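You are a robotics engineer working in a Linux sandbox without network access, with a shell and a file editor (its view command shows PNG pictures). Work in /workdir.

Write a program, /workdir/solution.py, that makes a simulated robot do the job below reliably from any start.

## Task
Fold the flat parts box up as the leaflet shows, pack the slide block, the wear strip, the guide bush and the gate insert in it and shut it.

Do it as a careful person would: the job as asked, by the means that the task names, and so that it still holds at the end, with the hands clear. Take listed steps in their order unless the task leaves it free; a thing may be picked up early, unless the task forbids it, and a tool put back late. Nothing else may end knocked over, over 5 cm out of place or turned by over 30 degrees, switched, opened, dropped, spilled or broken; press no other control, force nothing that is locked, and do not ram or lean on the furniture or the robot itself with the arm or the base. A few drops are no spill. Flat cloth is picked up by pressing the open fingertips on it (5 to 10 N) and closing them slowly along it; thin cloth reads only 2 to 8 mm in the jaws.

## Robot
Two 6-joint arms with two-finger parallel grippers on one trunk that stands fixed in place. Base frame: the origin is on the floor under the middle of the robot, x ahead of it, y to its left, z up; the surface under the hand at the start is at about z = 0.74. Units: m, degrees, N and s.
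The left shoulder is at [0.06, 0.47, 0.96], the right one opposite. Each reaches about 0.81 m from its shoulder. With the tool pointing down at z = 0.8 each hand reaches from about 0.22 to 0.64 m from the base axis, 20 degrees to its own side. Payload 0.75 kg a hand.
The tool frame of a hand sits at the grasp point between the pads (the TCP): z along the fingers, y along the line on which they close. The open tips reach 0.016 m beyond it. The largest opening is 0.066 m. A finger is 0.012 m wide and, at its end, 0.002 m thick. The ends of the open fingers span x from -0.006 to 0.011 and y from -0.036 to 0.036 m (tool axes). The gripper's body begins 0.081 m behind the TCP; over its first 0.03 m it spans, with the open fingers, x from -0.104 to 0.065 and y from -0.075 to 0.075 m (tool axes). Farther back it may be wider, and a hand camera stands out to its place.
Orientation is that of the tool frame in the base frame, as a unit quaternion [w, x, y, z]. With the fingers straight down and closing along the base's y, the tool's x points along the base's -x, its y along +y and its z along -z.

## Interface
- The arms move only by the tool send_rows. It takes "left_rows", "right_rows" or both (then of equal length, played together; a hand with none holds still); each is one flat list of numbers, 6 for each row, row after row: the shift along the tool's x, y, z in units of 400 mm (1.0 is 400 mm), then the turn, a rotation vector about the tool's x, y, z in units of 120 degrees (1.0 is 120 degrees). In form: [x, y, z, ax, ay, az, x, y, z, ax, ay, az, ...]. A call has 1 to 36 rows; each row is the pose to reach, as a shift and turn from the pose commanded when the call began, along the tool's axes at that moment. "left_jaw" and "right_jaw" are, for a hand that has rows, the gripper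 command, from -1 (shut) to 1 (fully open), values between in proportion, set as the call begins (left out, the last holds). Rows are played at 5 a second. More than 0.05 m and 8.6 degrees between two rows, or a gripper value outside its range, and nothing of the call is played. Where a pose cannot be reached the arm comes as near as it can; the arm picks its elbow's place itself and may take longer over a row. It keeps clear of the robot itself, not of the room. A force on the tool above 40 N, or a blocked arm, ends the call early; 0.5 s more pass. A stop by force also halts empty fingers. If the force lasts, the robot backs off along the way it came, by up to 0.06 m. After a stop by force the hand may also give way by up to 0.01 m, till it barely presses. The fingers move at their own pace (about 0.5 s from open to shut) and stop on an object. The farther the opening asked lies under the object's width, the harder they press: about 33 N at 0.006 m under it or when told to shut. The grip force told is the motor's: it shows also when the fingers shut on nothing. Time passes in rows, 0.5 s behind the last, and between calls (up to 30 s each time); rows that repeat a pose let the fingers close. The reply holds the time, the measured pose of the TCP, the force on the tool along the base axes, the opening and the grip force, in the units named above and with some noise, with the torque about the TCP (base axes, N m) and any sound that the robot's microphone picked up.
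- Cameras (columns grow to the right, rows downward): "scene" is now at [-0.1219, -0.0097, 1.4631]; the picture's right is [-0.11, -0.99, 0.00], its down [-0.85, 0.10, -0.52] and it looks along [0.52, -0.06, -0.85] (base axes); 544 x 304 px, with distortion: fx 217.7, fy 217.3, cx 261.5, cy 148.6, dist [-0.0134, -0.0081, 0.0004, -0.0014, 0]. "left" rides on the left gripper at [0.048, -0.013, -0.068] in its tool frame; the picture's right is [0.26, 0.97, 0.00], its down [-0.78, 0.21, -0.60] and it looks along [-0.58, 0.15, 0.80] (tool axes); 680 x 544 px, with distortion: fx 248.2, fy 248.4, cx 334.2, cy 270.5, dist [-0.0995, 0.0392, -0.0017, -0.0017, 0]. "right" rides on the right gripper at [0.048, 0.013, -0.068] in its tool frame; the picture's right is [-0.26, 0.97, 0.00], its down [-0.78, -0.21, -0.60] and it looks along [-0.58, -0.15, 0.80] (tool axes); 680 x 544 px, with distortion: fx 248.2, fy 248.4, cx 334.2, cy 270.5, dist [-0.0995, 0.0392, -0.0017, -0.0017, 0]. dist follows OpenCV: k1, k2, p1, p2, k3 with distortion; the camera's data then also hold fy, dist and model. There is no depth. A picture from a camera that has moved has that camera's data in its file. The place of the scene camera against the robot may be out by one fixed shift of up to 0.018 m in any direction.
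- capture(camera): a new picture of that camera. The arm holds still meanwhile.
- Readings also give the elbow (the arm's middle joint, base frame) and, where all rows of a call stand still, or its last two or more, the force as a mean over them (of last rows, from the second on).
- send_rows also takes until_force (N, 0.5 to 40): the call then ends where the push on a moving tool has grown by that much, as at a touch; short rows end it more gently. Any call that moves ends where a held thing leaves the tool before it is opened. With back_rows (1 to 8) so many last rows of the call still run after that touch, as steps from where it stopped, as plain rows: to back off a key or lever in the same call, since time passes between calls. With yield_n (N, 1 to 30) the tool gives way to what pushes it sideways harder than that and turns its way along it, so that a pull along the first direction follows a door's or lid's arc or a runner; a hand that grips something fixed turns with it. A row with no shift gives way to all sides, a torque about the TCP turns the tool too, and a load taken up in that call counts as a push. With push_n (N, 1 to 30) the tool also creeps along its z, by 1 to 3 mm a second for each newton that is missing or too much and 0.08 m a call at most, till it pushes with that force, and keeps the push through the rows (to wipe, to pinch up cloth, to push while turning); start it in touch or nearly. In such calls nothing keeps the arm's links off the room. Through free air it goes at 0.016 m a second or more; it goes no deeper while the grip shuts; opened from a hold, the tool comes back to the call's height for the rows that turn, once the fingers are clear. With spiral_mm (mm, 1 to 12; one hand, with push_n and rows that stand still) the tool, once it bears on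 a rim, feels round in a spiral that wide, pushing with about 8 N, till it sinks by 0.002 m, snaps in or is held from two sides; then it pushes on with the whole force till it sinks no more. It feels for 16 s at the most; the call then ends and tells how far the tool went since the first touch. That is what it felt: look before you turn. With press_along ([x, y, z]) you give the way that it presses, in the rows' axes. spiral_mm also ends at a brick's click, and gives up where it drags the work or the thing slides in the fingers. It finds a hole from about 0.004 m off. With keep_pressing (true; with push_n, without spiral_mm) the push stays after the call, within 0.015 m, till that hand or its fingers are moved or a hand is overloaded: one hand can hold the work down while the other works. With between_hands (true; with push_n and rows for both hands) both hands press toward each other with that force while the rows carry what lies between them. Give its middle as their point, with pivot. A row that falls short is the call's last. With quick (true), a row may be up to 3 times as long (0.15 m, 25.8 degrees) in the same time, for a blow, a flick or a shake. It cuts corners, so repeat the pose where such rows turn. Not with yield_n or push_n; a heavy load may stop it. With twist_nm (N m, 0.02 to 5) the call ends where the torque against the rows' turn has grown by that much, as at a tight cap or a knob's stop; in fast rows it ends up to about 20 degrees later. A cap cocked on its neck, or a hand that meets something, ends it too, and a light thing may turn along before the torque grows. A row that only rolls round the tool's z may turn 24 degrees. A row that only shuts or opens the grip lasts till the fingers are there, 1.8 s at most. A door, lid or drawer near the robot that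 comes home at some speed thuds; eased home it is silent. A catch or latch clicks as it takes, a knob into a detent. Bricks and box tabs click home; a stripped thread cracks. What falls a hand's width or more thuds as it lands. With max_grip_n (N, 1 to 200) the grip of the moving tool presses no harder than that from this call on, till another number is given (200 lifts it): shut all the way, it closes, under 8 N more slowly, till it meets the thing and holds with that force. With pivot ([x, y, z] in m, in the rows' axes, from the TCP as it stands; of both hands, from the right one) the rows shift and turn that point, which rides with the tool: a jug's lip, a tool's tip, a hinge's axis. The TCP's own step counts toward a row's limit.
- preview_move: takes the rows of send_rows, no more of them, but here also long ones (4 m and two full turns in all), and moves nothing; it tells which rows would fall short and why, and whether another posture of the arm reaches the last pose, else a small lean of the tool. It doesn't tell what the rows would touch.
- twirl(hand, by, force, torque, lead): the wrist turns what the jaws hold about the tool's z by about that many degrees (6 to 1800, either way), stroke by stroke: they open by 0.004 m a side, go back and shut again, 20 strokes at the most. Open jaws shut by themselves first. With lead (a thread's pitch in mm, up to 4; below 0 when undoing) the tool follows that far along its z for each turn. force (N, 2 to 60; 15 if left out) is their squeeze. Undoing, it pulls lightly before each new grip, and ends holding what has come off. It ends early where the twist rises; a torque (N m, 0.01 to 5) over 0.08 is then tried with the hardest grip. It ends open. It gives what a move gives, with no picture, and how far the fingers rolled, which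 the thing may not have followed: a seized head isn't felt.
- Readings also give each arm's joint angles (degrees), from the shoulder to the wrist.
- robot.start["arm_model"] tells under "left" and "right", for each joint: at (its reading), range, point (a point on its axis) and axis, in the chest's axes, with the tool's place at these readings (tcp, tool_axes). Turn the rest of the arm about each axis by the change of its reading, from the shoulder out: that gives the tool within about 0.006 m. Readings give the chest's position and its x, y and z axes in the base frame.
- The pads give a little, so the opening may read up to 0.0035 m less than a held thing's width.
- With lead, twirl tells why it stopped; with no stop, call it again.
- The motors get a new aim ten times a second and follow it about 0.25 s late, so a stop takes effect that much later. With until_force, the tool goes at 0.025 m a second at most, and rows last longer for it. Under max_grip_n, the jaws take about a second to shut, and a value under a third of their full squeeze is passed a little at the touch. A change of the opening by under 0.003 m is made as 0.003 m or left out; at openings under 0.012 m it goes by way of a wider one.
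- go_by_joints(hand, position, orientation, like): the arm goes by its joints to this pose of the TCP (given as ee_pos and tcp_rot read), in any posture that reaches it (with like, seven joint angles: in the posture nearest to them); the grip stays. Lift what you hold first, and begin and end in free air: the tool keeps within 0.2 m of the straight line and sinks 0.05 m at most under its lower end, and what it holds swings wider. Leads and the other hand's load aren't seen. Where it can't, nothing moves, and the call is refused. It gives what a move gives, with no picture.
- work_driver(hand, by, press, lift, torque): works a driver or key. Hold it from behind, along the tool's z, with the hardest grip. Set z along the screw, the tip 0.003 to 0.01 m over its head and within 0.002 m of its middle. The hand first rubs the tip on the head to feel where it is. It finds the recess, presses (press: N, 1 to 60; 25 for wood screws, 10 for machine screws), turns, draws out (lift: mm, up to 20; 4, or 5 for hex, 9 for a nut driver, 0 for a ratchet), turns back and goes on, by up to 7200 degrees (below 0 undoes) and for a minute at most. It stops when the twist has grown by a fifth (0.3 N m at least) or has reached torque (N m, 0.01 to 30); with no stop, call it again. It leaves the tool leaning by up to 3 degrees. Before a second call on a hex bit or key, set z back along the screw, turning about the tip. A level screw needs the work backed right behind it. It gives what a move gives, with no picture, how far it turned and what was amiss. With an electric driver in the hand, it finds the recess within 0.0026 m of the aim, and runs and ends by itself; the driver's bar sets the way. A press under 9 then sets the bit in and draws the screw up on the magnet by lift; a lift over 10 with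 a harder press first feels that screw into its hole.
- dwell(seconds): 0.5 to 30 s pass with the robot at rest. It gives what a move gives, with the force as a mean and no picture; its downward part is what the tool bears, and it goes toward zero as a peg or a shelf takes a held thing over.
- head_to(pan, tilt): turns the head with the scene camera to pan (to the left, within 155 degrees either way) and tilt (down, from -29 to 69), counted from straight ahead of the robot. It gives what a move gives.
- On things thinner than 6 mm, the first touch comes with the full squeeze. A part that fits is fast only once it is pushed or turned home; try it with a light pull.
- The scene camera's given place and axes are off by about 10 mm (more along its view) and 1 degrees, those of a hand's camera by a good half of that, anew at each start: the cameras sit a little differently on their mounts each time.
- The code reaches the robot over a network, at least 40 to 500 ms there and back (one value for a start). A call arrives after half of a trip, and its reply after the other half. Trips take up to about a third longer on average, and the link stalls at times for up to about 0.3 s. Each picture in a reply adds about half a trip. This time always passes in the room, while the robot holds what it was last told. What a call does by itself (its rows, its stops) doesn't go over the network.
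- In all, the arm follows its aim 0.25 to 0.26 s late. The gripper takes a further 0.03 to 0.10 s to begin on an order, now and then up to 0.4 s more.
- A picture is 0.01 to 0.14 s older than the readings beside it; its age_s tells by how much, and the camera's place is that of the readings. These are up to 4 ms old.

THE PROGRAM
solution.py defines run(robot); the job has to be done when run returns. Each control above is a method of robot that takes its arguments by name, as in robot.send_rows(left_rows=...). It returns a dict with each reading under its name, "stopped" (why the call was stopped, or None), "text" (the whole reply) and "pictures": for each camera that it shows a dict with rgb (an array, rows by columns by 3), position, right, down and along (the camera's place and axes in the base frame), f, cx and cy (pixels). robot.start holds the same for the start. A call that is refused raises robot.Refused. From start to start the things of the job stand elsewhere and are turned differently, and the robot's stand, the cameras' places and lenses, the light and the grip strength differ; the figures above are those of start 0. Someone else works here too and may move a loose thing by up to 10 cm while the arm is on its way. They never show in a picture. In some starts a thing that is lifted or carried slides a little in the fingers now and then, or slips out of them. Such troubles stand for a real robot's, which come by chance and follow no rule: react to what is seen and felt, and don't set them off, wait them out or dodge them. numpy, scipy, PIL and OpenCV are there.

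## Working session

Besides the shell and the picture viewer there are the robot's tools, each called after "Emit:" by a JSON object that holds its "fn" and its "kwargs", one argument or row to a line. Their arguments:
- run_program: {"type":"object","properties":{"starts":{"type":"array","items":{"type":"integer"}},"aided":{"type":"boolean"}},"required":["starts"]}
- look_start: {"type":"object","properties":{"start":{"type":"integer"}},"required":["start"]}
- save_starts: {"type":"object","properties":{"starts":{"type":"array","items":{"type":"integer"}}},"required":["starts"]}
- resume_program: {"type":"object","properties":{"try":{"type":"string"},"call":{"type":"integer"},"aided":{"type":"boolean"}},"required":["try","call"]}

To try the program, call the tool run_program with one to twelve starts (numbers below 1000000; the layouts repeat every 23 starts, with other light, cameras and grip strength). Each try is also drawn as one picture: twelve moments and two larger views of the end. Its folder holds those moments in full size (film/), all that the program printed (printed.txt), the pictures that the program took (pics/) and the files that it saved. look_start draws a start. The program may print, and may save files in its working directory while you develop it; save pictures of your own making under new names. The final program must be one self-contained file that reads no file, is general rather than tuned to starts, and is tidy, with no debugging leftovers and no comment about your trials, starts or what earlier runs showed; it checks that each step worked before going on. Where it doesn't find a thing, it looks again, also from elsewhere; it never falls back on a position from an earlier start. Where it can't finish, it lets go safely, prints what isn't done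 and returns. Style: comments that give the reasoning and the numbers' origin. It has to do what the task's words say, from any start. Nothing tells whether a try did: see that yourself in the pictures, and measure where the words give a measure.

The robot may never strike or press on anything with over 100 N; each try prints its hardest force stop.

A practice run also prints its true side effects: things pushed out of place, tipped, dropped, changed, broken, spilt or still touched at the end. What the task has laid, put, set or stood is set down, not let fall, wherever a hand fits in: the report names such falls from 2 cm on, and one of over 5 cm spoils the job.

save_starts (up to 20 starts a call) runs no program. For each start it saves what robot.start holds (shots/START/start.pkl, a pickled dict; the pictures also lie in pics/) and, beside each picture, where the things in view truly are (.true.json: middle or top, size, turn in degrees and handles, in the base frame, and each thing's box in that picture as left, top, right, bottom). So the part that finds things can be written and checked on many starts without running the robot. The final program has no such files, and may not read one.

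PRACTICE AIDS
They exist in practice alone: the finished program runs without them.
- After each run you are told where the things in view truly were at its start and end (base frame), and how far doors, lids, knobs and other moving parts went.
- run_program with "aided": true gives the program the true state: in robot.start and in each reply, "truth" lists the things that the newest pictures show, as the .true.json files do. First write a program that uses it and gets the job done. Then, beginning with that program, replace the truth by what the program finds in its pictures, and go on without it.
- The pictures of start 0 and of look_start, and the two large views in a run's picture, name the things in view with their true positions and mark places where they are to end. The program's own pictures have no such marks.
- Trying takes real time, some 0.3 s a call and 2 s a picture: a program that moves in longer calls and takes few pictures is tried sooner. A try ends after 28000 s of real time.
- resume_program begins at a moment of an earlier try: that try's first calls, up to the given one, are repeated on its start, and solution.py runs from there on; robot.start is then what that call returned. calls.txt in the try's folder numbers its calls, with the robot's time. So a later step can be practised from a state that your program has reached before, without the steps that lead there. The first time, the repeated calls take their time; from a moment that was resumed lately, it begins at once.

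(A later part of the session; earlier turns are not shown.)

```bash
cd /workdir; cat src/m_shut.py; cat src/f_survey.py; cat src/j_roll.py
```

```text
# ---------------------------------------------------------------- shutting the lid
class Lid:
    """One finger pushes the lid over from behind while the other tucks the flap in ahead of it.

    A state is the back wall's angle, the lid's, and how far the hand's lean lags behind the lid (degrees)."""
    PUSH = [(75, 12, 30), (89, 28, 50), (90, 55, 93)]
    DOWN = [(89, 78, 44), (89, 80, 70), (89, 84, 95), (89, 93, 92)]

    def __init__(self, hands, arm, box):
        self.hands, self.arm, self.box = hands, arm, box
        back, lid = box.folds["back"] / DEG, box.folds["lid"] / DEG
        self.tucked = back + lid > 162   # the flap's tip passes the wall's top at 161 degrees
        self.start = (back, lid, 85 if self.tucked else 15)
        self.ease, self.side = max((self.ease_with(side), side) for side in (1, -1))
        self.approach = self.behind(*self.start, 0, gap=14).T
        self.hover = raised(backed(self.approach, 55 * MM), 0.05 if self.tucked else 0.12)

    def ease_with(self, side):
        self.side = side
        return self.arm.path_ease([self.behind(*state, 0).T for state in [self.start] + self.PUSH + self.DOWN])

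    def behind(self, back, lid, lag, opening, gap=0, press=0):
        """The pushing fingertip on the lid's outer face, 32 mm from the flap."""
        panel = self.box.bent(back=back, lid=lid).panel_poses()["lid"]
        R = self.box.frame[:3, :3] @ turn(X * (back + lid - 90 - lag) * DEG) @ axes(-Z, self.side * Y)
        at = finger(self.side, opening)
        return Push(placed(carry(panel, crease_line("flap")[0] * Y - np.array([0, 32, gap]) * MM), R, at), panel[:3, 2] * press, at)

    def through(self, states, opening, **more):
        path = []
        for a, b in zip(np.array(states), np.array(states[1:])):
            n = int(abs(b[0] + b[1] - a[0] - a[1]) / 3.5 + abs(b[2] - a[2]) / 8) + 1
            path += [self.behind(*(a + (b - a) * (k + 1) / n), opening, **more) for k in range(n)]
        self.hands.slide(self.arm, path)
        log('    ', peek(self.hands, self.arm), self.arm.lag() / MM)  #DBG

    def pinch(self, back, lid, flap):
        """One tip behind the lid and one outside the flap, and the opening that this takes."""
        poses = self.box.bent(back=back, lid=lid, flap=flap).panel_poses()
        crease = crease_line("flap")[0] * Y
        on_lid, on_flap = carry(poses["lid"], crease - Y * 32 * MM), carry(poses["flap"], crease + Y * 26 * MM)
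        across = on_lid - on_flap
        opening, R = np.linalg.norm(across), axes(np.cross(across, self.box.frame[:3, 0]), self.side * across)
        return placed(on_lid, R, finger(self.side, opening)), opening

    def push_over(self):
        hands, arm = self.hands, self.arm
        self.through([self.start] + self.PUSH, 0, gap=2)
        for opening in np.array([15, 30, 45, 58]) * MM:
            hands.play(arm, [self.behind(*self.PUSH[-1], opening)], opening)
        hands.play(arm, [self.behind(90, 55, lag, opening) for lag in (87, 80, 73, 68)])
        hands.settle(arm, finger(self.side, opening))

    def tuck(self):
        """The flap rests wide open, so that its spring holds the shut lid; it is pinched in only to pass the wall.

        Up to a right angle the corner slips ahead of the fingers, so the flap stays some 20 degrees short of its aim."""
        hands, arm = self.hands, self.arm
        for lid, flap in ((57, 72), (59, 85), (61, 98), (62, 110)):
            goal, opening = self.pinch(89, lid, flap)
            hands.slide(arm, [goal] * 2, jaw=opening)
            log('     pinch', peek(hands, arm), arm.lag() / MM, '%.1f' % (arm.width / MM))  #DBG
        for flap in (122, 132, 142):
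            goal, opening = self.pinch(89, 63, flap)
            hands.slide(arm, line(arm.aim, goal, 5 * MM) + [goal], jaw=opening)
            log('     pinch', peek(hands, arm), arm.lag() / MM, '%.1f' % (arm.width / MM))  #DBG
            for lids in ((65, 67, 69), (71, 73, 75), (76, 77, 78)):
                hands.slide(arm, [self.pinch(89, lid, flap)[0] for lid in lids])
                log('    ', peek(hands, arm), arm.lag() / MM, arm.force)  #DBG
                if arm.lag()[2] < -6 * MM:
                    break
            else:
                return
        raise Mishap("the lid has come down on a wall")

    def close(self):
        hands, arm = self.hands, self.arm
        hands.move(arm, backed(self.approach, 55 * MM), step=20 * MM, jaw=0, max_grip_n=FULL_GRIP)
        hands.settle(arm)
        hands.move(arm, self.approach)
        if self.tucked:
            self.through([self.start, self.DOWN[-1]], 0, press=1)
        else:
            self.push_over()
            self.tuck()
            self.through(self.DOWN, arm.width, press=1)
        hands.slide(arm, [self.behind(*self.DOWN[-1], arm.width, press=force) for force in (4, 6, 6)])
        hands.move(arm, raised(arm.aim, 30 * MM), step=4 * MM)
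        hands.move(arm, raised(arm.aim, 70 * MM), step=20 * MM)
# ---------------------------------------------------------------- looking round and calibrating
DOWN = axes(-Z, Y)
PARK = {"left": placed([0.30, 0.33, 1.03], DOWN), "right": placed([0.31, -0.42, 1.03], DOWN)}
# Beyond this the upright leaflet may stand; no hand needs to go so far.
FAR_LIMIT = 0.64


def aimed(arm, target, R, distance, offset):
    """Tool pose whose camera has the target in the upper half of its picture, `offset` from the tool's z.

    The fingers hide much of the lower half."""
    return placed(target - R @ turn(-Y * offset) @ Z * distance, R, arm.mount[:3, 3])


def good_viewpoint(arm, T, height):
    corners = carry(T, np.vstack([BODY, TIP]))
    if arm.ease(T) < 10 * DEG or corners[:, 2].min() < TABLE + height or corners[:, 0].max() > FAR_LIMIT:
        return False
    q = arm.solve(T)
    return abs(q[3]) < 65 * DEG and abs(q[5]) < 140 * DEG


def overview(arm, target, along, distance, earlier):
    """A near-by pose that looks down on the target, the picture's width along a direction, from elsewhere than before."""
    def merit(T):
        parallax = min([np.linalg.norm((T @ arm.mount)[:2, 3] - view.camera[:2, 3]) for view in earlier] + [0.12])
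        return parallax / 0.02 - 12 * (1 + T[2, 2]) - np.abs(arm.solve(T) - arm.aim_joints).max() - 6 * (1 - abs((T @ arm.mount)[:3, 0] @ along))

    away = (target - arm.shoulder) * [1, 1, 0]
    target = np.clip(target - unit(away) * max(np.linalg.norm(away) - 0.62, 0), [NEAR_LIMIT, -1, 0], [FAR_LIMIT - 0.05, 1, 1])
    choice = [aimed(arm, target, leaning(tilt * DEG, heading(azimuth), heading(roll)), distance, 12 * DEG)
              for tilt in (0, 15, 30) for azimuth in np.radians(np.arange(0, 360, 45 if tilt else 360))
              for roll in np.radians(np.arange(0, 360, 20))]
    choice = [T for T in choice if good_viewpoint(arm, T, 0.16)]
    if not choice:
        raise GiveUp(f"the {arm.name} hand finds no place to look from")
    return max(choice, key=merit)


def viewpoints(arm, target, count):
    """Tool poses whose camera sees the target, chosen to differ as much as they can in every joint."""
    choice = []
    for tilt, distance in ((0, 0.3), (25, 0.24), (45, 0.24), (55, 0.3)):
        for azimuth in np.radians(np.arange(0, 360, 30 if tilt else 360)):
            for roll in np.radians(np.arange(0, 360, 30)):
                T = aimed(arm, target, leaning(tilt * DEG, heading(azimuth), heading(roll)), distance, 20 * DEG)
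                if good_viewpoint(arm, T, 0.085):
                    choice.append((arm.solve(T) * [3, 3, 2, 1, 1.5, 0.5], T))
    if len(choice) < count:
        raise GiveUp(f"the {arm.name} hand finds no place to look at the box from")
    chosen = [max(choice, key=lambda c: c[1][2, 3] - c[1][2, 2])]
    while len(chosen) < count:
        chosen.append(max(choice, key=lambda c: min(np.linalg.norm(c[0] - d[0]) for d in chosen)))
    route = [chosen.pop(0)]
    while chosen:
        route.append(chosen.pop(int(np.argmin([np.abs(c[0] - route[-1][0]).max() for c in chosen]))))
    return [T for _, T in route]


def calibrate(hands, box):
    """Use the flat blank as a target to find where hands and cameras truly are; returns the blank's place."""
    sightings, fingers = [], []
    for arm in hands.arms:
        arm.zero_errors, arm.mount_error = np.zeros(6), np.zeros(6)
    for arm in (hands.right, hands.left):
        target = carry(box.frame, [0, 0.02, 0])
        home = (arm.shoulder - target) * [1, 1, 0]
        target += unit(home) * max(np.linalg.norm(home) - 0.64, 0)
        views, used = [], 0
        for T in viewpoints(arm, target, 9):
            hands.go(arm, T)
            views.append(hands.look(arm))
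            fit, covariance = align_camera(views[-1], box, (75, 45, 30, 15)[min(used, 3)] * MM, 20 * MM)
            log('%.2f' % fit, end=' ')  #DBG
            if fit > 0.75:
                used += 1
                sightings.append(Sighting(arm, views[-1], box, covariance))
                box = adjust(hands.arms, box, sightings, fingers)
        if used < 5:
            raise Mishap(f"the {arm.name} hand's camera does not make out the flat box")
        fingers.append(FingerPicture(arm, views))
        box = adjust(hands.arms, box, sightings, fingers)
        log(arm.name, 'zero', arm.zero_errors / DEG, 'mount', arm.mount_error[:3] / MM, arm.mount_error[3:] / DEG, 'finger px %.2f' % np.abs(fingers[-1].misfit(arm.mount_error)).mean(), 'box %.1f %.1f %.2f' % (box.x / MM, box.y / MM, box.yaw / DEG))  #DBG
        hands.go(arm, PARK[arm.name])
    return box
# ---------------------------------------------------------------- rolling the front wall
def holding_grip(hands, box):
    """The left hand's hold on the left back ear; it leans 36 degrees to leave the right hand room, its camera up."""
    inward = X * np.cos(36 * DEG) + Y * np.sin(36 * DEG)
    states = [box, box.bent(left_side=93)]
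    grips = [Grip(hands, hands.left, "left back ear", np.array([-123, 102, 0]) * MM + Z * CARD / 2, inward, states, (side,))
             for side in (1, -1)]
    return min(grips, key=lambda grip: grip.tool(box)[2, 0])


class Roll:
    """The right hand straddles the front wall, raises it and hooks the inner wall down over the ears.

    Places are in mm and degrees in the box's axes, and are those of the outer fingertip."""
    ALONG = 28   # right of the middle, so that the left hand can press on the wall's other end

    def __init__(self, hands, box):
        self.hands, self.arm, self.box = hands, hands.right, box
        self.hover = raised(self.straddle(-128, 0, 0, 66), 0.13)
        # An attempt that came as far as the slots leaves the top creased, and the ears low enough to pass.
        self.creased = box.folds["top"] > 22 * DEG

    def straddle(self, y, z, tilt, opening, lean=0):
        """The hand tilts outward over the wall and leans along it, to the right."""
        R = self.box.frame[:3, :3] @ turn(X * tilt * DEG) @ turn(Y * lean * DEG) @ axes(-Z, -Y)
        return placed(carry(self.box.frame, np.array([self.ALONG, y, z]) * MM), R, finger(1, opening * MM))

    def under_wall(self, angle):
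        """The fingertip on the wall's outer face, just below where it bends; the tilt lifts the other finger over the hem."""
        tilt = 32 * np.clip((angle - 40) / 45, 0, 1)
        up = np.array([-np.cos(angle * DEG), np.sin(angle * DEG)])
        foot = np.array([-71.4, 1.4]) + 1.4 * np.array([-up[1], up[0]])
        back = np.array([-np.sin(tilt * DEG), np.cos(tilt * DEG)]) if angle < 90 - tilt else up
        return (*(foot + (50 if self.creased else 55) * up - 6 * back), tilt)

    def ridge(self, y):
        """The left hand's shut tips on the wall's top, their 10 mm end across it."""
        R = self.box.frame[:3, :3] @ leaning(36 * DEG, -X, -X)
        return placed(carry(self.box.frame, np.array([-68, y, 55]) * MM), R, finger(1, 4 * MM))

    def ease(self):
        rolling = [self.straddle(*self.under_wall(angle), opening) for angle, opening in ((20, 66), (55, 66), (84, 66), (84, 34))]
        rolling.append(self.straddle(-73, 17, 0, 10, 27))
        return min(self.arm.path_ease(rolling), self.hands.left.ease(self.ridge(-62)), holding_grip(self.hands, self.box).ease)

    def play(self, rows, push=0, **options):
        self.hands.slide(self.arm, [Push(self.straddle(*row), self.box.frame[:3, 1] * push) for row in rows], **options)
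        log('    ', peek(self.hands, self.arm), fing(self.arm, self.box), self.hands.left.lag() / MM)  #DBG

    def raise_wall(self, hold):
        hands, start = self.hands, self.box.folds["front"] / DEG
        y, z, tilt = self.under_wall(start)
        T = self.straddle(y - 6, z, tilt, 66)
        outside = self.straddle(y - 12, z, tilt, 66)
        hands.move(self.arm, raised(outside, 70 * MM), raised(outside, 20 * MM), step=20 * MM, jaw=OPEN)
        hands.move(self.arm, T)
        hands.settle(self.arm)
        self.play([(*self.under_wall(angle), 66) for angle in np.arange(start, max(47, start + 1), 4)], 1)
        # Only an upright side lets the inner wall pass; the press keeps the box from sliding.
        hold.bring(hold.box.bent(left_side=93), 10)
        hands.play(hands.left, [Push(hold.tool(hold.box), -Z * 18)] * 2)
        self.play([(*self.under_wall(angle), 66) for angle in np.arange(84, max(47, start), -4)[::-1]], 3)

    def let_sink(self):
        self.play([(*self.under_wall(angle), 66) for angle in range(84, 29, -6)])
        self.hands.move(self.arm, raised(self.arm.aim, 70 * MM), step=20 * MM)

    def hook(self):
        """Close the inner finger onto the hem, which now points into the box, and take it down along the wall."""
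        y0, z0, _ = self.under_wall(84)
        # The jaws are quicker than the arm, so they tip the wall in and take the hem's edge under the inner finger.
        # On a creased top that would carry the outer finger up and over; there the arm gives way first.
        stages = ((66, 58), (58, 50), (50, 42), (42, 34), (34, 34)) if self.creased else ((55, 55), (44, 44), (34, 34))
        for opening, coming in stages:
            self.play([(y0, z0, 32, coming)], 2, jaw=opening * MM, max_grip_n=FULL_GRIP)
        if self.arm.width > 40 * MM:
            # The inner finger has met that edge end on; 6 degrees more of tilt lift it by 4 mm.
            for tilt, opening in ((33, 56), (38, 56), (38, 56), (38, 44), (38, 34)):
                self.play([(y0, z0, tilt, opening)], 2, jaw=opening * MM)
        # The inner wall must meet the ears while it lies level. Then it presses them down and so sets the
        # sides upright; if it meets them at over 17 degrees, friction locks them.
        y, z, _ = self.under_wall(85 if self.creased else 77)
        self.play([(y0 + (y - y0) * min(k / 3, 1), z - k / 2, 32 - 4 * k, 34, 3.3 * k) for k in range(1, 9)], 1)
        self.play([(y + 1, z, 0, w, 27) for z, w in ((42, 30), (38, 27), (34, 25), (30, 24))], 1, jaw=20 * MM, max_grip_n=10)
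        self.play([(-77, z, 0, w, 27) for z, w in ((26, 22), (22, 20), (18, 18), (17, 16))], 1, jaw=12 * MM, max_grip_n=15)
        self.play([(-72.8, 17, 0, 10, 27)] * 4, jaw=0, max_grip_n=25)
        if not 5 * MM < self.arm.width < 14 * MM:
            raise Mishap("the inner wall did not come down between the fingers")

    def wall(self):
        """Where the outer finger, and so the wall that it squeezes, stands now."""
        return carry(inverse(self.box.frame) @ self.arm.tool, finger(1, self.arm.width))[1] / MM

    def lock(self):
        """The squeeze has brought the tabs over their slots; a press of some 17 N on the wall's top sends them home.

        The inner finger's friction would hold the inner wall up, so that hand slides down the wall meanwhile."""
        hands, left = self.hands, self.hands.left
        T, clicks = self.ridge(self.wall() + 6), hands.clicks
        hands.move(left, raised(backed(T, 50 * MM), 30 * MM), step=25 * MM, jaw=0)
        for _ in range(4):
            try:
                # Each press may shift the box by a few millimetres, and the wall's top is only 8 mm wide.
                y = self.wall()
                T = self.ridge(y + 6)
                hands.move(left, raised(T, 8 * MM))
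                hands.settle(left)
                hands.play(left, [Push(raised(T, -0.1 * MM * force), -Z * force) for force in (0, 6, 12, 16, 19, 21, 21)])
                log('     pressed', peek(hands, left), '%.1f' % (self.arm.width / MM), left.force, left.lag() / MM)  #DBG
                for squeeze in (4, 7):
                    hands.set_jaws(self.arm, 0, squeeze)
                    log('     eased', peek(hands, left), '%.1f' % (self.arm.width / MM), left.force, left.lag() / MM)  #DBG
                    hands.slide(self.arm, [Push(self.straddle(y, z, 0, 9, 27), -Z * 10) for z in (19, 17, 15, 14, 14)])
                    log('     slid', peek(hands, left), fing(self.arm, self.box), left.force, self.arm.force)  #DBG
                    hands.slide(self.arm, [self.straddle(y, z, 0, 9, 27) for z in (13, 13, 17, 22, 26)], jaw=12 * MM, max_grip_n=FULL_GRIP)
                    log('     opened', peek(hands, left), fing(self.arm, self.box), left.force)  #DBG
                    if hands.clicks >= clicks + 2:
                        break
                hands.play(left, [Push(T, -Z * force) for force in (16, 10, 3)])
            except Mishap as why:
                print("pressing again:", why)
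            if hands.clicks >= clicks + 2:
                break
            hands.set_jaws(self.arm, 0, 25)
        hands.move(left, backed(T, 20 * MM), raised(backed(T, 80 * MM), 40 * MM), step=20 * MM)

    def leave(self):
        self.hands.set_jaws(self.arm, 22 * MM)
        self.hands.move(self.arm, raised(self.arm.aim, 0.12), step=15 * MM)
```

```bash
cd /workdir; sed -n 1,290p src/n_job.py
```

```text
# ---------------------------------------------------------------- the job
# Where the box best stands for each step (x, y, yaw). Flat panels are prised up with their crease
# pointing at the right shoulder, as the wrist can lean both ways only about that line; the roll
# and the packing need the box within the left arm's reach too.
FOR_SIDES, FOR_FRONT, FOR_ROLL = (0.335, -0.30, -66), (0.37, -0.27, -150), (0.365, -0.17, -83)
FOR_WINGS, FOR_FLAP, FOR_PACKING = (0.31, -0.335, -65), (0.33, -0.19, -156), (0.33, -0.10, -155)
EARS = {"right front ear": FOR_SIDES, "left front ear": FOR_FRONT, "right back ear": FOR_FRONT, "left back ear": FOR_FRONT}
GOOD_FIT = 0.7   # share of the borders found: the right pose finds 0.8 or more, a wrong one under half
AS_IT_WAS = ({},)


class Job:
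    def __init__(self, robot):
        self.hands = Hands(robot)
        self.box = self.bench = None
        self.views = []   # pictures of the box since it was last touched
        self.parts = {}   # where each part was last seen
        self.scene_error = np.eye(4)
        self.stumbled = False   # whether the last attempt ended in a mishap

    # ---- seeing
    def scene(self):
        view = View(self.hands.robot.capture(camera="scene")["pictures"]["scene"])
        view.camera = view.camera @ self.scene_error
        height, width = view.hidden.shape
        deck = np.vstack([view.project([(NEAR_LIMIT, y, TABLE) for y in np.linspace(0.6, -0.8, 15)]), (width, height), (0, height)])
        view.hidden |= cv2.fillPoly(np.zeros((height, width), np.uint8), [deck.astype(np.int32)], 1) > 0
        keep(self.hands, view, 'scene')  #DBG
        return view

    def park(self, *arms):
        for arm in arms:
            if apart(arm.aim, PARK[arm.name])[0] > 20 * MM:
                self.hands.go(arm, PARK[arm.name])

    def survey(self):
        """Find the blank, calibrate on it, and map the free table. It must lie still through all of it."""
        hands = self.hands
        for pan, tilt in ((-15, 54), (-15, 54), (-35, 50), (5, 50)):
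            try:
                self.park(*hands.arms)
                hands.take(hands.robot.head_to(pan=pan, tilt=tilt))
                before = search_box(self.scene(), Box(0, 0, 0))
                if before.fit < SPOTTED:
                    continue
                self.box = calibrate(hands, before)
                scene = self.scene()
                after = search_box(scene, before)
                if after.fit < SPOTTED or moved(before, after):
                    continue
                given = scene.camera
                scene.camera = self.box.frame @ inverse(after.frame) @ given
                align_camera(scene, self.box, 10 * MM, 3 * MM)
                self.scene_error = inverse(given) @ scene.camera
                calibrated(self)  #DBG
                self.look_over()
                self.bench = Bench([scene, self.scene()], self.box)
                return
            except Mishap as why:
                print("looking again:", why)
                self.let_go()
        raise GiveUp("the flat box was not found")

    def fits(self, slack, outcomes=AS_IT_WAS, least=GOOD_FIT, doubt=3 * DEG):
        """Fit each outcome to the newest pictures and keep the best, if it agrees with them."""
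        box = max((follow(self.views[-3:], self.box, outcome, slack) for outcome in outcomes), key=lambda box: box.support)
        box = judged(self, box, outcomes, least)  #DBG
        good = box.fit > least and box.doubt < doubt
        self.box = box if good else self.box
        return good

    def take_overviews(self, outcomes, count):
        arm, box = self.hands.right, self.box
        target = (box.rims(["floor", "lid"]).mean(0) + box.rims(list(outcomes[0]) or ["floor"]).mean(0)) / 2
        for _ in range(count):
            self.hands.go(arm, overview(arm, target, box.frame[:3, 1], 0.31, self.views[-2:]))
            self.views.append(self.hands.look(arm))

    def search_table(self, outcomes):
        self.park(*self.hands.arms)
        scene = self.scene()
        shapes = [self.box.changed({name: np.mean(angles) * DEG for name, angles in outcome.items()}) for outcome in outcomes]
        found = max((search_box(scene, shape, self.bench) for shape in shapes), key=lambda box: box.fit)
        if found.fit > SPOTTED:
            self.box = Box(found.x, found.y, found.yaw, self.box.folds)

    def look_over(self, outcomes=AS_IT_WAS, count=2, least=GOOD_FIT):
        """Find the box after it was touched. If it is not as expected, look from elsewhere, then allow
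        for knocks to any standing panel, then search the table."""
        self.take_overviews(outcomes, count)
        if self.fits(24 * MM, outcomes, least):
            return
        self.views = self.views[-count:]
        self.take_overviews(outcomes, 1)
        if self.fits(40 * MM, outcomes, least):
            return
        locked = family("front") + upright_sides(self.box) if self.angle("front") > 84 else []
        loose = {name: (int(self.angle(name)) - 30, int(self.angle(name)) + 30) for name in CREASES
                 if self.angle(name) > 10 and name not in locked}
        for lost in (False, True):
            if lost:
                self.search_table(outcomes)
            self.views = []
            self.take_overviews(outcomes, 3)
            if (self.fits(40 * MM, outcomes, least - 0.06, np.inf)
                    or self.fits(40 * MM, [{**loose, **outcome} for outcome in outcomes], least - 0.06, np.inf)):
                return
        raise GiveUp("the box cannot be made out")

    def approach(self, T):
        """Bring the right hand over its work, and make sure from there that the box is still where it was."""
        arm, planned = self.hands.right, self.box
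        self.hands.go(arm, T)
        self.views.append(self.hands.look(arm))
        if not self.fits(8 * MM):
            self.views = []
            self.look_over()
            self.hands.go(arm, T)
        if moved(planned, self.box):
            raise Mishap("the box has been moved")

    # ---- trying, and trying again
    def let_go(self):
        """Open a little, draw the fingers straight out and rise; the left hand goes home.

        At the end of its reach a hand can leave only by coming nearer to its shoulder."""
        hands = self.hands
        for arm in hands.arms:
            for nearer in (0, 15 * MM, 40 * MM):
                try:
                    arm.restart()
                    if carry(arm.tool, TIP)[2] < TABLE + 0.16:
                        hands.move(arm, raised(arm.aim, 3 * MM), jaw=min(arm.width + 14 * MM, OPEN), max_grip_n=FULL_GRIP)
                        out = pose(None, nearer * unit((arm.shoulder - arm.aim[:3, 3]) * [1, 1, 0])) @ backed(arm.aim, 40 * MM)
                        hands.move(arm, out, raised(out, 60 * MM))
                    if arm is hands.left:
                        self.park(arm)
                    break
                except Mishap as why:
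                    print("letting go:", why)

    def attempt(self, action, outcomes=AS_IT_WAS, count=1, least=GOOD_FIT):
        """Do something to the box, then see what has come of it."""
        hands, self.stumbled = self.hands, False
        for step in (action, lambda: None, lambda: None):
            try:
                step()
                self.views = [hands.look(hands.right)]
                return self.look_over(outcomes, count, least)
            except Mishap as why:
                print("mishap:", why)
                log('  MISHAP', why)  #DBG
                self.stumbled = True
                self.let_go()
        raise GiveUp("the right hand cannot move freely")

    def carry_out(self, step):
        """A mishap outside a step's own attempts, as on the way to a look, begins the step anew."""
        for _ in range(2):
            try:
                return step()
            except Mishap as why:
                print("beginning the step again:", why)
                log('  AGAIN', why)  #DBG
                self.let_go()
        step()

    def stand(self, wanted, ease, drift=(0, 0, 0)):
        """Slide the box to where the next step has room and ease, unless it has them already."""
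        def slide():
            means = (Tow if upright_sides(self.box) else Drag)(self.hands, self.hands.right, self.bench.route(self.box, place))
            self.approach(means.hover)
            means.run(self.bench.route(self.box, place))
            self.box = place.changed(self.box.folds)

        for _ in range(4):
            place = self.bench.stand(self.box, wanted, ease, drift, not self.stumbled)
            if not moved(self.box, place):
                return
            log(' slide to', bstr(place)[:24])  #DBG
            self.attempt(slide)

    # ---- folding
    def angle(self, name):
        return self.box.folds[name] / DEG

    def prise_up(self, name, along, wanted, ease=lambda box: np.inf):
        """Bring a flat panel to rest at 20 degrees or more, so that a finger fits under its edge."""
        def fork(box):
            return Fork(self.hands, self.hands.right, box, name, along)

        def pump():
            self.approach(fork(self.box).hover)
            working = fork(self.box)
            try:
                working.pump()
            finally:
                self.box = self.box.changed(shift=working.slid())
                working.leave()

        drift = -PANELS[name][1] * 35 * MM
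        for enough in (20,) * 4 + (17,) * 7:
            if self.angle(name) >= enough:
                return
            self.stand(wanted, lambda box: min(fork(box).ease, ease(box.changed(shift=box.frame[:3, :3] @ drift))), drift)
            log(' pump', name)  #DBG
            self.attempt(pump, [{name: (-4, 50)}])
        if self.angle(name) < 17:
            raise GiveUp(f"the {name} does not come up")

    def crease(self, name, along, wanted, enough, deepest=136, stages=None):
        """Fold a panel until it rests at `enough` degrees."""
        def grip(box, depth=22 * MM):
            states = [box.changed({name: angle * DEG}) for angle in np.linspace(50, deepest, 4)]
            return edge_grip(self.hands, self.hands.right, name, along, states, depth)

        def bend():
            steep = self.angle(name) > 50
            held = grip(self.box, 13 * MM if steep and stages else 22 * MM)
            self.approach(raised(held.tool(self.box.changed({name: 90 * DEG})), 80 * MM) if steep else held.hover)
            if steep:
                held.take(self.box, 40 * MM)
                held.check()
            else:
                held.scoop(self.box, self.box.changed({name: max(self.angle(name) + 10, min(self.angle(name) + 27, 55)) * DEG}))
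            self.box = held.box
            held.bend(90, 2)
            held.bend(deepest)
            if steep and stages:
                return held.flatten(stages)
            held.bend(0.6 * (deepest - 15) + 6, 1)
            if not stages:
                return held.release(44 * MM)
            held.take_higher(9 * MM)
            held.bend(deepest)
            held.flatten(stages)

        for _ in range(6):
            self.prise_up(name, along, wanted, lambda box: grip(box).ease)
            self.stand(wanted, lambda box: grip(box).ease)
            log(' bend', name)  #DBG
            self.attempt(bend, [{name: (0, 110), **{ear: (-16, 0) for ear in family(name)[1:]}}])
            if self.angle(name) >= enough:
                return
        raise GiveUp(f"the {name} does not stay up")

    def ear(self, name):
        side = PANELS[name][0]

        def grip(box):
            return ear_grip(self.hands, self.hands.right, box, name)

        def turn_in():
            held = grip(self.box)
            self.approach(held.hover)
            rest, upright = self.box.folds[side], self.box.changed({side: 86 * DEG})
            # The open jaws meet the leaning ear half way; their squeeze then sets the side upright.
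            T = held.tool(upright)
            T[:2, 3] += (carry(held.tool(self.box), TIP) - carry(T, TIP))[:2] / 2
            held.take(upright, 44 * MM, T)
            held.check()
            # The box would spin with the ear, unless the side's far end is levered onto the table.
            outward = PANELS[name][1]
            corner = carry(upright.frame, (91.4 * PANELS[side][1] + 68 * outward) * MM)
            held.slant = about(corner, upright.frame[:3, :3] @ np.cross(outward, Z) * 5 * DEG)
            # From 163 degrees it springs back to just under a right angle. The arm catches up between the stages.
            for degrees in (45, 110, 163, 90):
                held.bend(degrees, 0)
                log('    ', peek(self.hands, held.arm), held.arm.lag() / MM)  #DBG
            held.slant = np.eye(4)
            held.release(30 * MM)
            self.box = held.box.changed({side: rest})

        for _ in range(6):
            if self.angle(name) >= 78:
                return
            self.stand(EARS[name], lambda box: grip(box).ease)
            log(' ear', name)  #DBG
            self.attempt(turn_in, [{name: (-30, 110)}])
        if self.angle(name) < 78:
            raise GiveUp(f"the {name} does not stay in")

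    def roll(self):
        hands = self.hands

        def found_again(box, outcome):
            """The wall's spring shoves the box by some millimetres, and each counts for a degree of the wall."""
            self.box, self.views = box, [hands.look(hands.right)]
            return self.fits(16 * MM, [outcome], doubt=np.inf)
```

```bash
cd /workdir; sed -n 291,530p src/n_job.py
```

```text
        def roll_over():
            self.approach(Roll(hands, self.box).hover)
            hold = holding_grip(hands, self.box)
            hands.go(hands.left, hold.hover)
            hold.take(self.box, 26 * MM)
            hold.check()
            hold.bring(self.box.bent(left_side=80), 10)
            seen = found_again(hold.box, {})
            if seen and self.angle("front") < 33:
                # Lifting the wall from so low, the finger creeps up onto its top; so it takes the wall a second time.
                roll = Roll(hands, self.box)
                roll.raise_wall(hold)
                roll.let_sink()
                seen = found_again(self.box.bent(front=39, left_side=92), {"front": (24, 60)})
            if not seen:
                raise Mishap("the box is not where the hands left it")
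            Roll(hands, self.box).raise_wall(hold)
            found_again(self.box.bent(front=83, left_side=92, left_front_ear=88, right_front_ear=88), {"front": (74, 92)})
            roll = Roll(hands, self.box)
            roll.hook()
            # Leaning inward, the side would rub on the inner wall's end.
            hold.bring(hold.box.bent(left_side=87), 10)
            hands.play(hands.left, [Push(hold.tool(hold.box), -Z * force) for force in (5, 0)])
            hold.release(26 * MM)
            roll.lock()
            self.park(hands.left)
            roll.leave()

        outcomes = [{"front": (10, 70), "top": top} for top in (5, 20, 35)]
        outcomes.append({"front": 90, "top": 80, "inner": 99, "left side": 89, "right side": 89, "left front ear": 90, "right front ear": 90})
        for _ in range(8):
            self.prise_up("front", 0, FOR_FRONT)
            self.stand(FOR_ROLL, lambda box: Roll(hands, box).ease())
            log(' roll')  #DBG
            self.attempt(roll_over, outcomes, count=2)
            # Only its tabs can hold the wall upright: left to itself it springs back to 50 degrees.
            if self.angle("front") > 84:
                return
        raise GiveUp("the front wall's tabs are not in their slots")

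    def raise_back(self):
        """By a wing, bring back wall and lid upright; under the lid's weight they sink back to about 32 degrees."""
        hands, left = self.hands, self.hands.left

        def holds(box):
            """The grip on a wing and, as the empty box would slide rather than bend, a pin on the floor's other half."""
            states = [box] + [box.bent(back=back, lid=0) for back in (45, 89)]
            choice = [(Grip(hands, hands.right, side + " wing", np.array([107 * s, 174, 0]) * MM + Z * CARD / 2, -s * X - Y, states),
                       *floor_pin(left, box, -52 * MM * s)) for side, s in SIDES.items()]
            return max(((min(grip.ease, ease), grip, pin) for grip, ease, pin in choice), key=lambda each: each[0])

        def lift():
            self.approach(holds(self.box)[1].hover)
            _, held, pin = holds(self.box)
            hands.go(left, raised(pin, HOVER))
            hands.move(left, raised(pin, 6 * MM), step=20 * MM, jaw=0)
            hands.play(left, [Push(raised(pin, -0.1 * MM * force), -Z * force) for force in (0, 5, 10, 10)])
            held.take(self.box, 30 * MM)
            held.check()
            for back in (45, 89, 46):
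                held.bring(held.box.bent(back=back, lid=0))
                log('    ', peek(hands, hands.right), hands.right.lag() / MM, 'gap %.0f' % (hand_gap(hands) / MM))  #DBG
            held.release(30 * MM)
            self.box = held.box
            hands.move(left, raised(pin, 10 * MM), raised(backed(pin, 60 * MM), 60 * MM), step=20 * MM)
            self.park(left)

        for further in (0, 15 * MM, 30 * MM) * 2:
            self.stand(np.add(FOR_PACKING, (further, 0, 0)), lambda box: min(holds(box)[0], max(packing_ease(left, box), 5 * DEG)))
            log(' lift')  #DBG
            self.attempt(lift, [{"back": (0, 60), "lid": (-10, 20)}])
            if self.angle("back") > 26:
                return
        raise GiveUp("the back wall does not come up")

    # ---- packing and shutting
    def find_part(self, name):
        """Look where the part was last, then along the table; a second picture from elsewhere tells its height.

        Tells whether it lies in the usual way. If not, all these pictures are searched for it in any pose."""
        hands, left, taken = self.hands, self.hands.left, []
        targets = [self.parts.pop(name)[:3, 3]] if name in self.parts else []
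        targets += [np.array([x, y, TABLE]) for y in (0.15, -0.05, 0.33) for x in (0.42, 0.31, 0.53)] + [self.box.frame[:3, 3]]
        for target in targets:
            views = []
            while len(views) < 2:
                hands.go(left, overview(left, target, Y, 0.28, views))
                views.append(hands.look(left))
                taken.append(views[-1])
                seen = search_parts(views, target, 0.2, self.box)
                parted(self, seen)  #DBG
                self.parts.update(seen)
                if name not in seen:
                    break
                target = seen[name][:3, 3]
            else:
                return True
        # Mere clutter can score nearly as well as a dull part, so the place where it was last gets a start of 0.05.
        found, others = [], [T for other, T in self.parts.items() if other != name]
        log('  truly', hands.robot.all.get(name) and (np.array(hands.robot.all[name]['centre']) + self.off) / MM, hands.robot.all.get(name, {}).get('tilt'))  #DBG
        for target in targets[:7] + targets[-1:]:
            score, T = search_fallen(taken, name, target, others)
            found.append((score + 0.05 * (target is targets[0]), T))
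            if found[-1][0] > 0.71:
                break
        score, self.parts[name] = max(found, key=lambda pair: pair[0])
        if score < 0.65:
            raise GiveUp(f"the {name} was not found")
        return False

    def still_there(self, name, arm):
        """Whether a picture from where a hand is shows the part as last known."""
        known = self.parts[name]
        seen = search_parts([self.hands.look(arm)], known[:3, 3], 0.1, self.box)
        parted(self, seen)  #DBG
        self.parts.update(seen)
        return name in seen and apart(seen[name], known)[0] < 10 * MM

    def reach_for(self, name, sure):
        """Bring the better placed hand over the part. Unless `sure`, the grip is planned from that hand's own picture."""
        hands, arms, box = self.hands, self.hands.arms, self.box
        transfer = best_transfer(hands, arms, name, self.parts, self.box)
        if transfer is None or transfer.ease < 2 * DEG or transfer.room < 0:
            self.park(hands.left)
            self.stand(FOR_PACKING, lambda box: packing_ease(hands.left, box))
            self.park(hands.right)
            sure = sure and not moved(box, self.box)
        for _ in range(4):
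            transfer = best_transfer(hands, arms, name, self.parts, self.box)
            if transfer is None:
                raise Mishap(f"there is no way to take the {name} to its place")
            arm = transfer.arm
            if arm is hands.right:
                self.park(hands.left)
            if not sure or np.greater(apart(arm.aim, transfer.hover), (60 * MM, 20 * DEG)).any():
                hands.go(arm, transfer.hover)
            if sure:
                log('  ', arm.name, 'ease %.0f room %.0f w %.0f lean %.0f' % (transfer.ease / DEG, transfer.room / MM, transfer.width / MM, np.degrees(np.arccos(-transfer.pick[2, 2]))))  #DBG
                return transfer
            arms, sure = [arm], self.still_there(name, arm)
        raise Mishap(f"the {name} is not where it was seen")

    def pack(self, name):
        """A part that has slipped into the box is taken up again, so that in the end it has been set down."""
        hands, left = self.hands, self.hands.left
        set_down, tried_at = False, []
        for _ in range(14):
            seen, transfer = False, None
            try:
                self.park(hands.right)
                usual = self.find_part(name)
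                part = self.parts[name]
                if set_down and lies_flat(part) and in_place(name, part, self.box):
                    return
                set_down = False
                # Where two tries have failed, something that was not reckoned with is in the way.
                if lies_flat(part) and sum(apart(part, T)[0] < 12 * MM for T in tried_at) < 2:
                    tried_at.append(part)
                    transfer = self.reach_for(name, sure=not usual)
                    transfer.run()
                    set_down, self.parts[name] = True, transfer.target
                    seen = self.still_there(name, transfer.arm)
                else:
                    tried_at = []
                    shove(hands, name, self.parts, self.box)
            except Mishap as why:
                print("mishap:", why)
                log('  MISHAP', why)  #DBG
                if transfer is not None:
                    self.parts[name] = pose(None, np.r_[transfer.arm.tool[:2, 3], TABLE + BOARD])
                self.let_go()
            self.park(left)
            self.views = []
            self.look_over()
            if seen and in_place(name, self.parts[name], self.box):
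                return
        raise GiveUp(f"the {name} is not in the box")

    def shut(self):
        hands = self.hands

        def close():
            self.approach(Lid(hands, hands.right, self.box).hover)
            Lid(hands, hands.right, self.box).close()
            self.box = self.box.bent(**outcomes[0])

        # Shut, ajar with the flap behind the wall, or sprung open. An open box also shows most of
        # a shut one's borders, so the fit has to be better than usual, and no part may be in sight.
        outcomes = [dict(back=88, lid=93, flap=86), dict(back=87, lid=86, flap=86), dict(back=86, lid=79, flap=90),
                    dict(back=50, lid=48, flap=(20, 70)), dict(back=(14, 70), lid=(-10, 60), flap=58)]
        self.park(hands.left)
        for _ in range(7):
            if Lid(hands, hands.right, self.box).ease < 4 * DEG:
                self.stand(FOR_PACKING, lambda box: Lid(hands, hands.right, box).ease)
            log(' shut')  #DBG
            self.attempt(close, outcomes, count=3, least=0.82)
            if self.angle("back") + self.angle("lid") > 176:
                if not search_parts(self.views[-3:], self.box.frame[:3, 3], 50 * MM, self.box):
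                    return
                self.look_over(outcomes[3:])
        raise GiveUp("the lid does not stay shut")

    def steps(self):
        return ([("find the box", self.survey)]
                + [(f"raise the {side} side", lambda side=side: self.crease(side + " side", 0, FOR_SIDES, 78, stages=PRESS_DOWN)) for side in SIDES]
                + [(f"turn the {ear} in", lambda ear=ear: self.ear(ear)) for ear in EARS]
                + [("crease the inner wall", lambda: self.crease("inner", 0, FOR_FRONT, 62, 140)),
                   ("roll the front wall and lock its tabs", self.roll)]
                + [(f"fold the {side} wing", lambda side=side: self.crease(side + " wing", 0.2, FOR_WINGS, 85, stages=PRESS_FLAT)) for side in SIDES]
                + [("fold the flap", lambda: self.crease("flap", 0, FOR_FLAP, 50, 113)), ("raise the back wall", self.raise_back)]
                + [(f"pack the {name}", lambda name=name: self.pack(name)) for name in PARTS]
                + [("shut the lid", self.shut)])


def moved(a, b):
    return np.hypot(a.x - b.x, a.y - b.y) > 10 * MM or abs(wrap(a.yaw - b.yaw)) > 4 * DEG


def run(robot):
    job = Job(robot)
    job, first = begin(job, robot)  #DBG
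    to_do = job.steps()
    to_do = to_do[first:LAST]  #DBG
    try:
        while to_do:
            checkpoint(job, to_do[0][0])  #DBG
            job.carry_out(to_do[0][1])
            to_do.pop(0)
        print("The box is folded, packed and shut.")
    except Exception as why:   # whatever the cause, the hands must let go and stand clear
        print(f"Stopped: {why}. Not done: " + "; ".join(what for what, _ in to_do) + ".")
        log('GAVE UP', to_do[0][0], why, traceback.format_exc())  #DBG
        job.let_go()
    try:
        job.park(*job.hands.arms)
    except Mishap as why:
        print("The hands could not go home:", why)
    finish(job, to_do)  #DBG
```

```bash
cd /workdir; nproc; ls -ld --time-style=full-iso runs/07[5-9]* runs/08* | awk '{print $6,$7,$9}' | head -70
```

```text
2
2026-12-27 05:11:57.068897699 runs/075_start1
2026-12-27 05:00:09.964929454 runs/075_start10
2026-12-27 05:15:47.888887333 runs/075_start15
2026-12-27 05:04:10.096918670 runs/075_start17
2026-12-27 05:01:18.080926395 runs/075_start19
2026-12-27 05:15:44.028887506 runs/075_start20
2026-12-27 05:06:32.016912296 runs/075_start22
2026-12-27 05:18:06.100881126 runs/075_start4
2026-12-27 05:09:59.840902963 runs/075_start5
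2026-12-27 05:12:11.076897070 runs/075_start6
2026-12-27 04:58:46.492933203 runs/075_start7
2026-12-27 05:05:48.896914233 runs/075_start9
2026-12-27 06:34:11.332676106 runs/076_start23
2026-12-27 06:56:40.120615534 runs/076_start25
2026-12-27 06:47:00.276641574 runs/076_start26
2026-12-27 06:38:59.968663144 runs/076_start31
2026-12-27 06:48:10.976638399 runs/076_start33
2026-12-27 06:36:22.864670199 runs/076_start34
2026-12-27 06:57:18.728613800 runs/076_start35
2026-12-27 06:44:26.676648472 runs/076_start36
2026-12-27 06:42:37.908653357 runs/076_start37
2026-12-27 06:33:25.656678158 runs/076_start39
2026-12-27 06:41:35.312656168 runs/076_start41
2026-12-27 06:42:35.016653487 runs/076_start44
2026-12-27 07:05:54.888590620 runs/077_start0
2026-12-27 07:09:35.992580690 runs/078_start0
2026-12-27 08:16:42.016399886 runs/079_start47
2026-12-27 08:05:19.452430539 runs/079_start50
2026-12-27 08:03:27.268435577 runs/079_start51
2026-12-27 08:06:22.668427700 runs/079_start53
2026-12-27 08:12:18.312411729 runs/079_start54
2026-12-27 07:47:41.300478060 runs/079_start55
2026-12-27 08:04:29.876432766 runs/079_start56
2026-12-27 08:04:53.100431723 runs/079_start57
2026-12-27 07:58:32.908448797 runs/079_start59
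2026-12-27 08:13:11.764409328 runs/079_start61
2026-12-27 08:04:25.852432946 runs/079_start62
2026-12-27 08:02:22.512438485 runs/079_start66
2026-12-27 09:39:42.444176221 runs/080_start69
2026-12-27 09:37:36.456181879 runs/080_start71
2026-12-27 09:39:33.724176612 runs/080_start72
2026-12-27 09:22:32.124222491 runs/080_start75
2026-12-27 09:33:34.340192752 runs/080_start77
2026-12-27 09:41:24.200171651 runs/080_start81
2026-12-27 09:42:55.640167544 runs/080_start83
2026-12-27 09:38:59.176178164 runs/080_start86
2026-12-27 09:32:45.658576831 runs/080_start87
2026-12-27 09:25:24.280214760 runs/080_start88
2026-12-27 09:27:13.676209847 runs/080_start90
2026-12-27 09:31:13.216199089 runs/080_start91
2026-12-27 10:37:34.676020287 runs/081_start100
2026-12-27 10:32:40.232033510 runs/081_start101
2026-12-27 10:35:28.108025971 runs/081_start102
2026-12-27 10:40:02.916013629 runs/081_start103
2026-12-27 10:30:54.236038270 runs/081_start105
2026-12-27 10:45:27.183999067 runs/081_start107
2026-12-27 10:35:11.212026729 runs/081_start108
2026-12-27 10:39:49.736014221 runs/081_start112
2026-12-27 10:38:49.580016923 runs/081_start93
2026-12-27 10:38:49.544016924 runs/081_start96
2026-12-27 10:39:10.364015989 runs/081_start97
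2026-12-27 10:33:02.788032497 runs/081_start99
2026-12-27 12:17:14.931751720 runs/082_start113
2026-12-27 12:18:15.991748978 runs/082_start114
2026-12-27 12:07:25.795778177 runs/082_start115
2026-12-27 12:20:49.719742074 runs/082_start116
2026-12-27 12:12:59.923763172 runs/082_start117
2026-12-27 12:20:31.619742887 runs/082_start118
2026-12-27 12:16:47.931752933 runs/082_start119
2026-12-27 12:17:29.923751047 runs/082_start120
```

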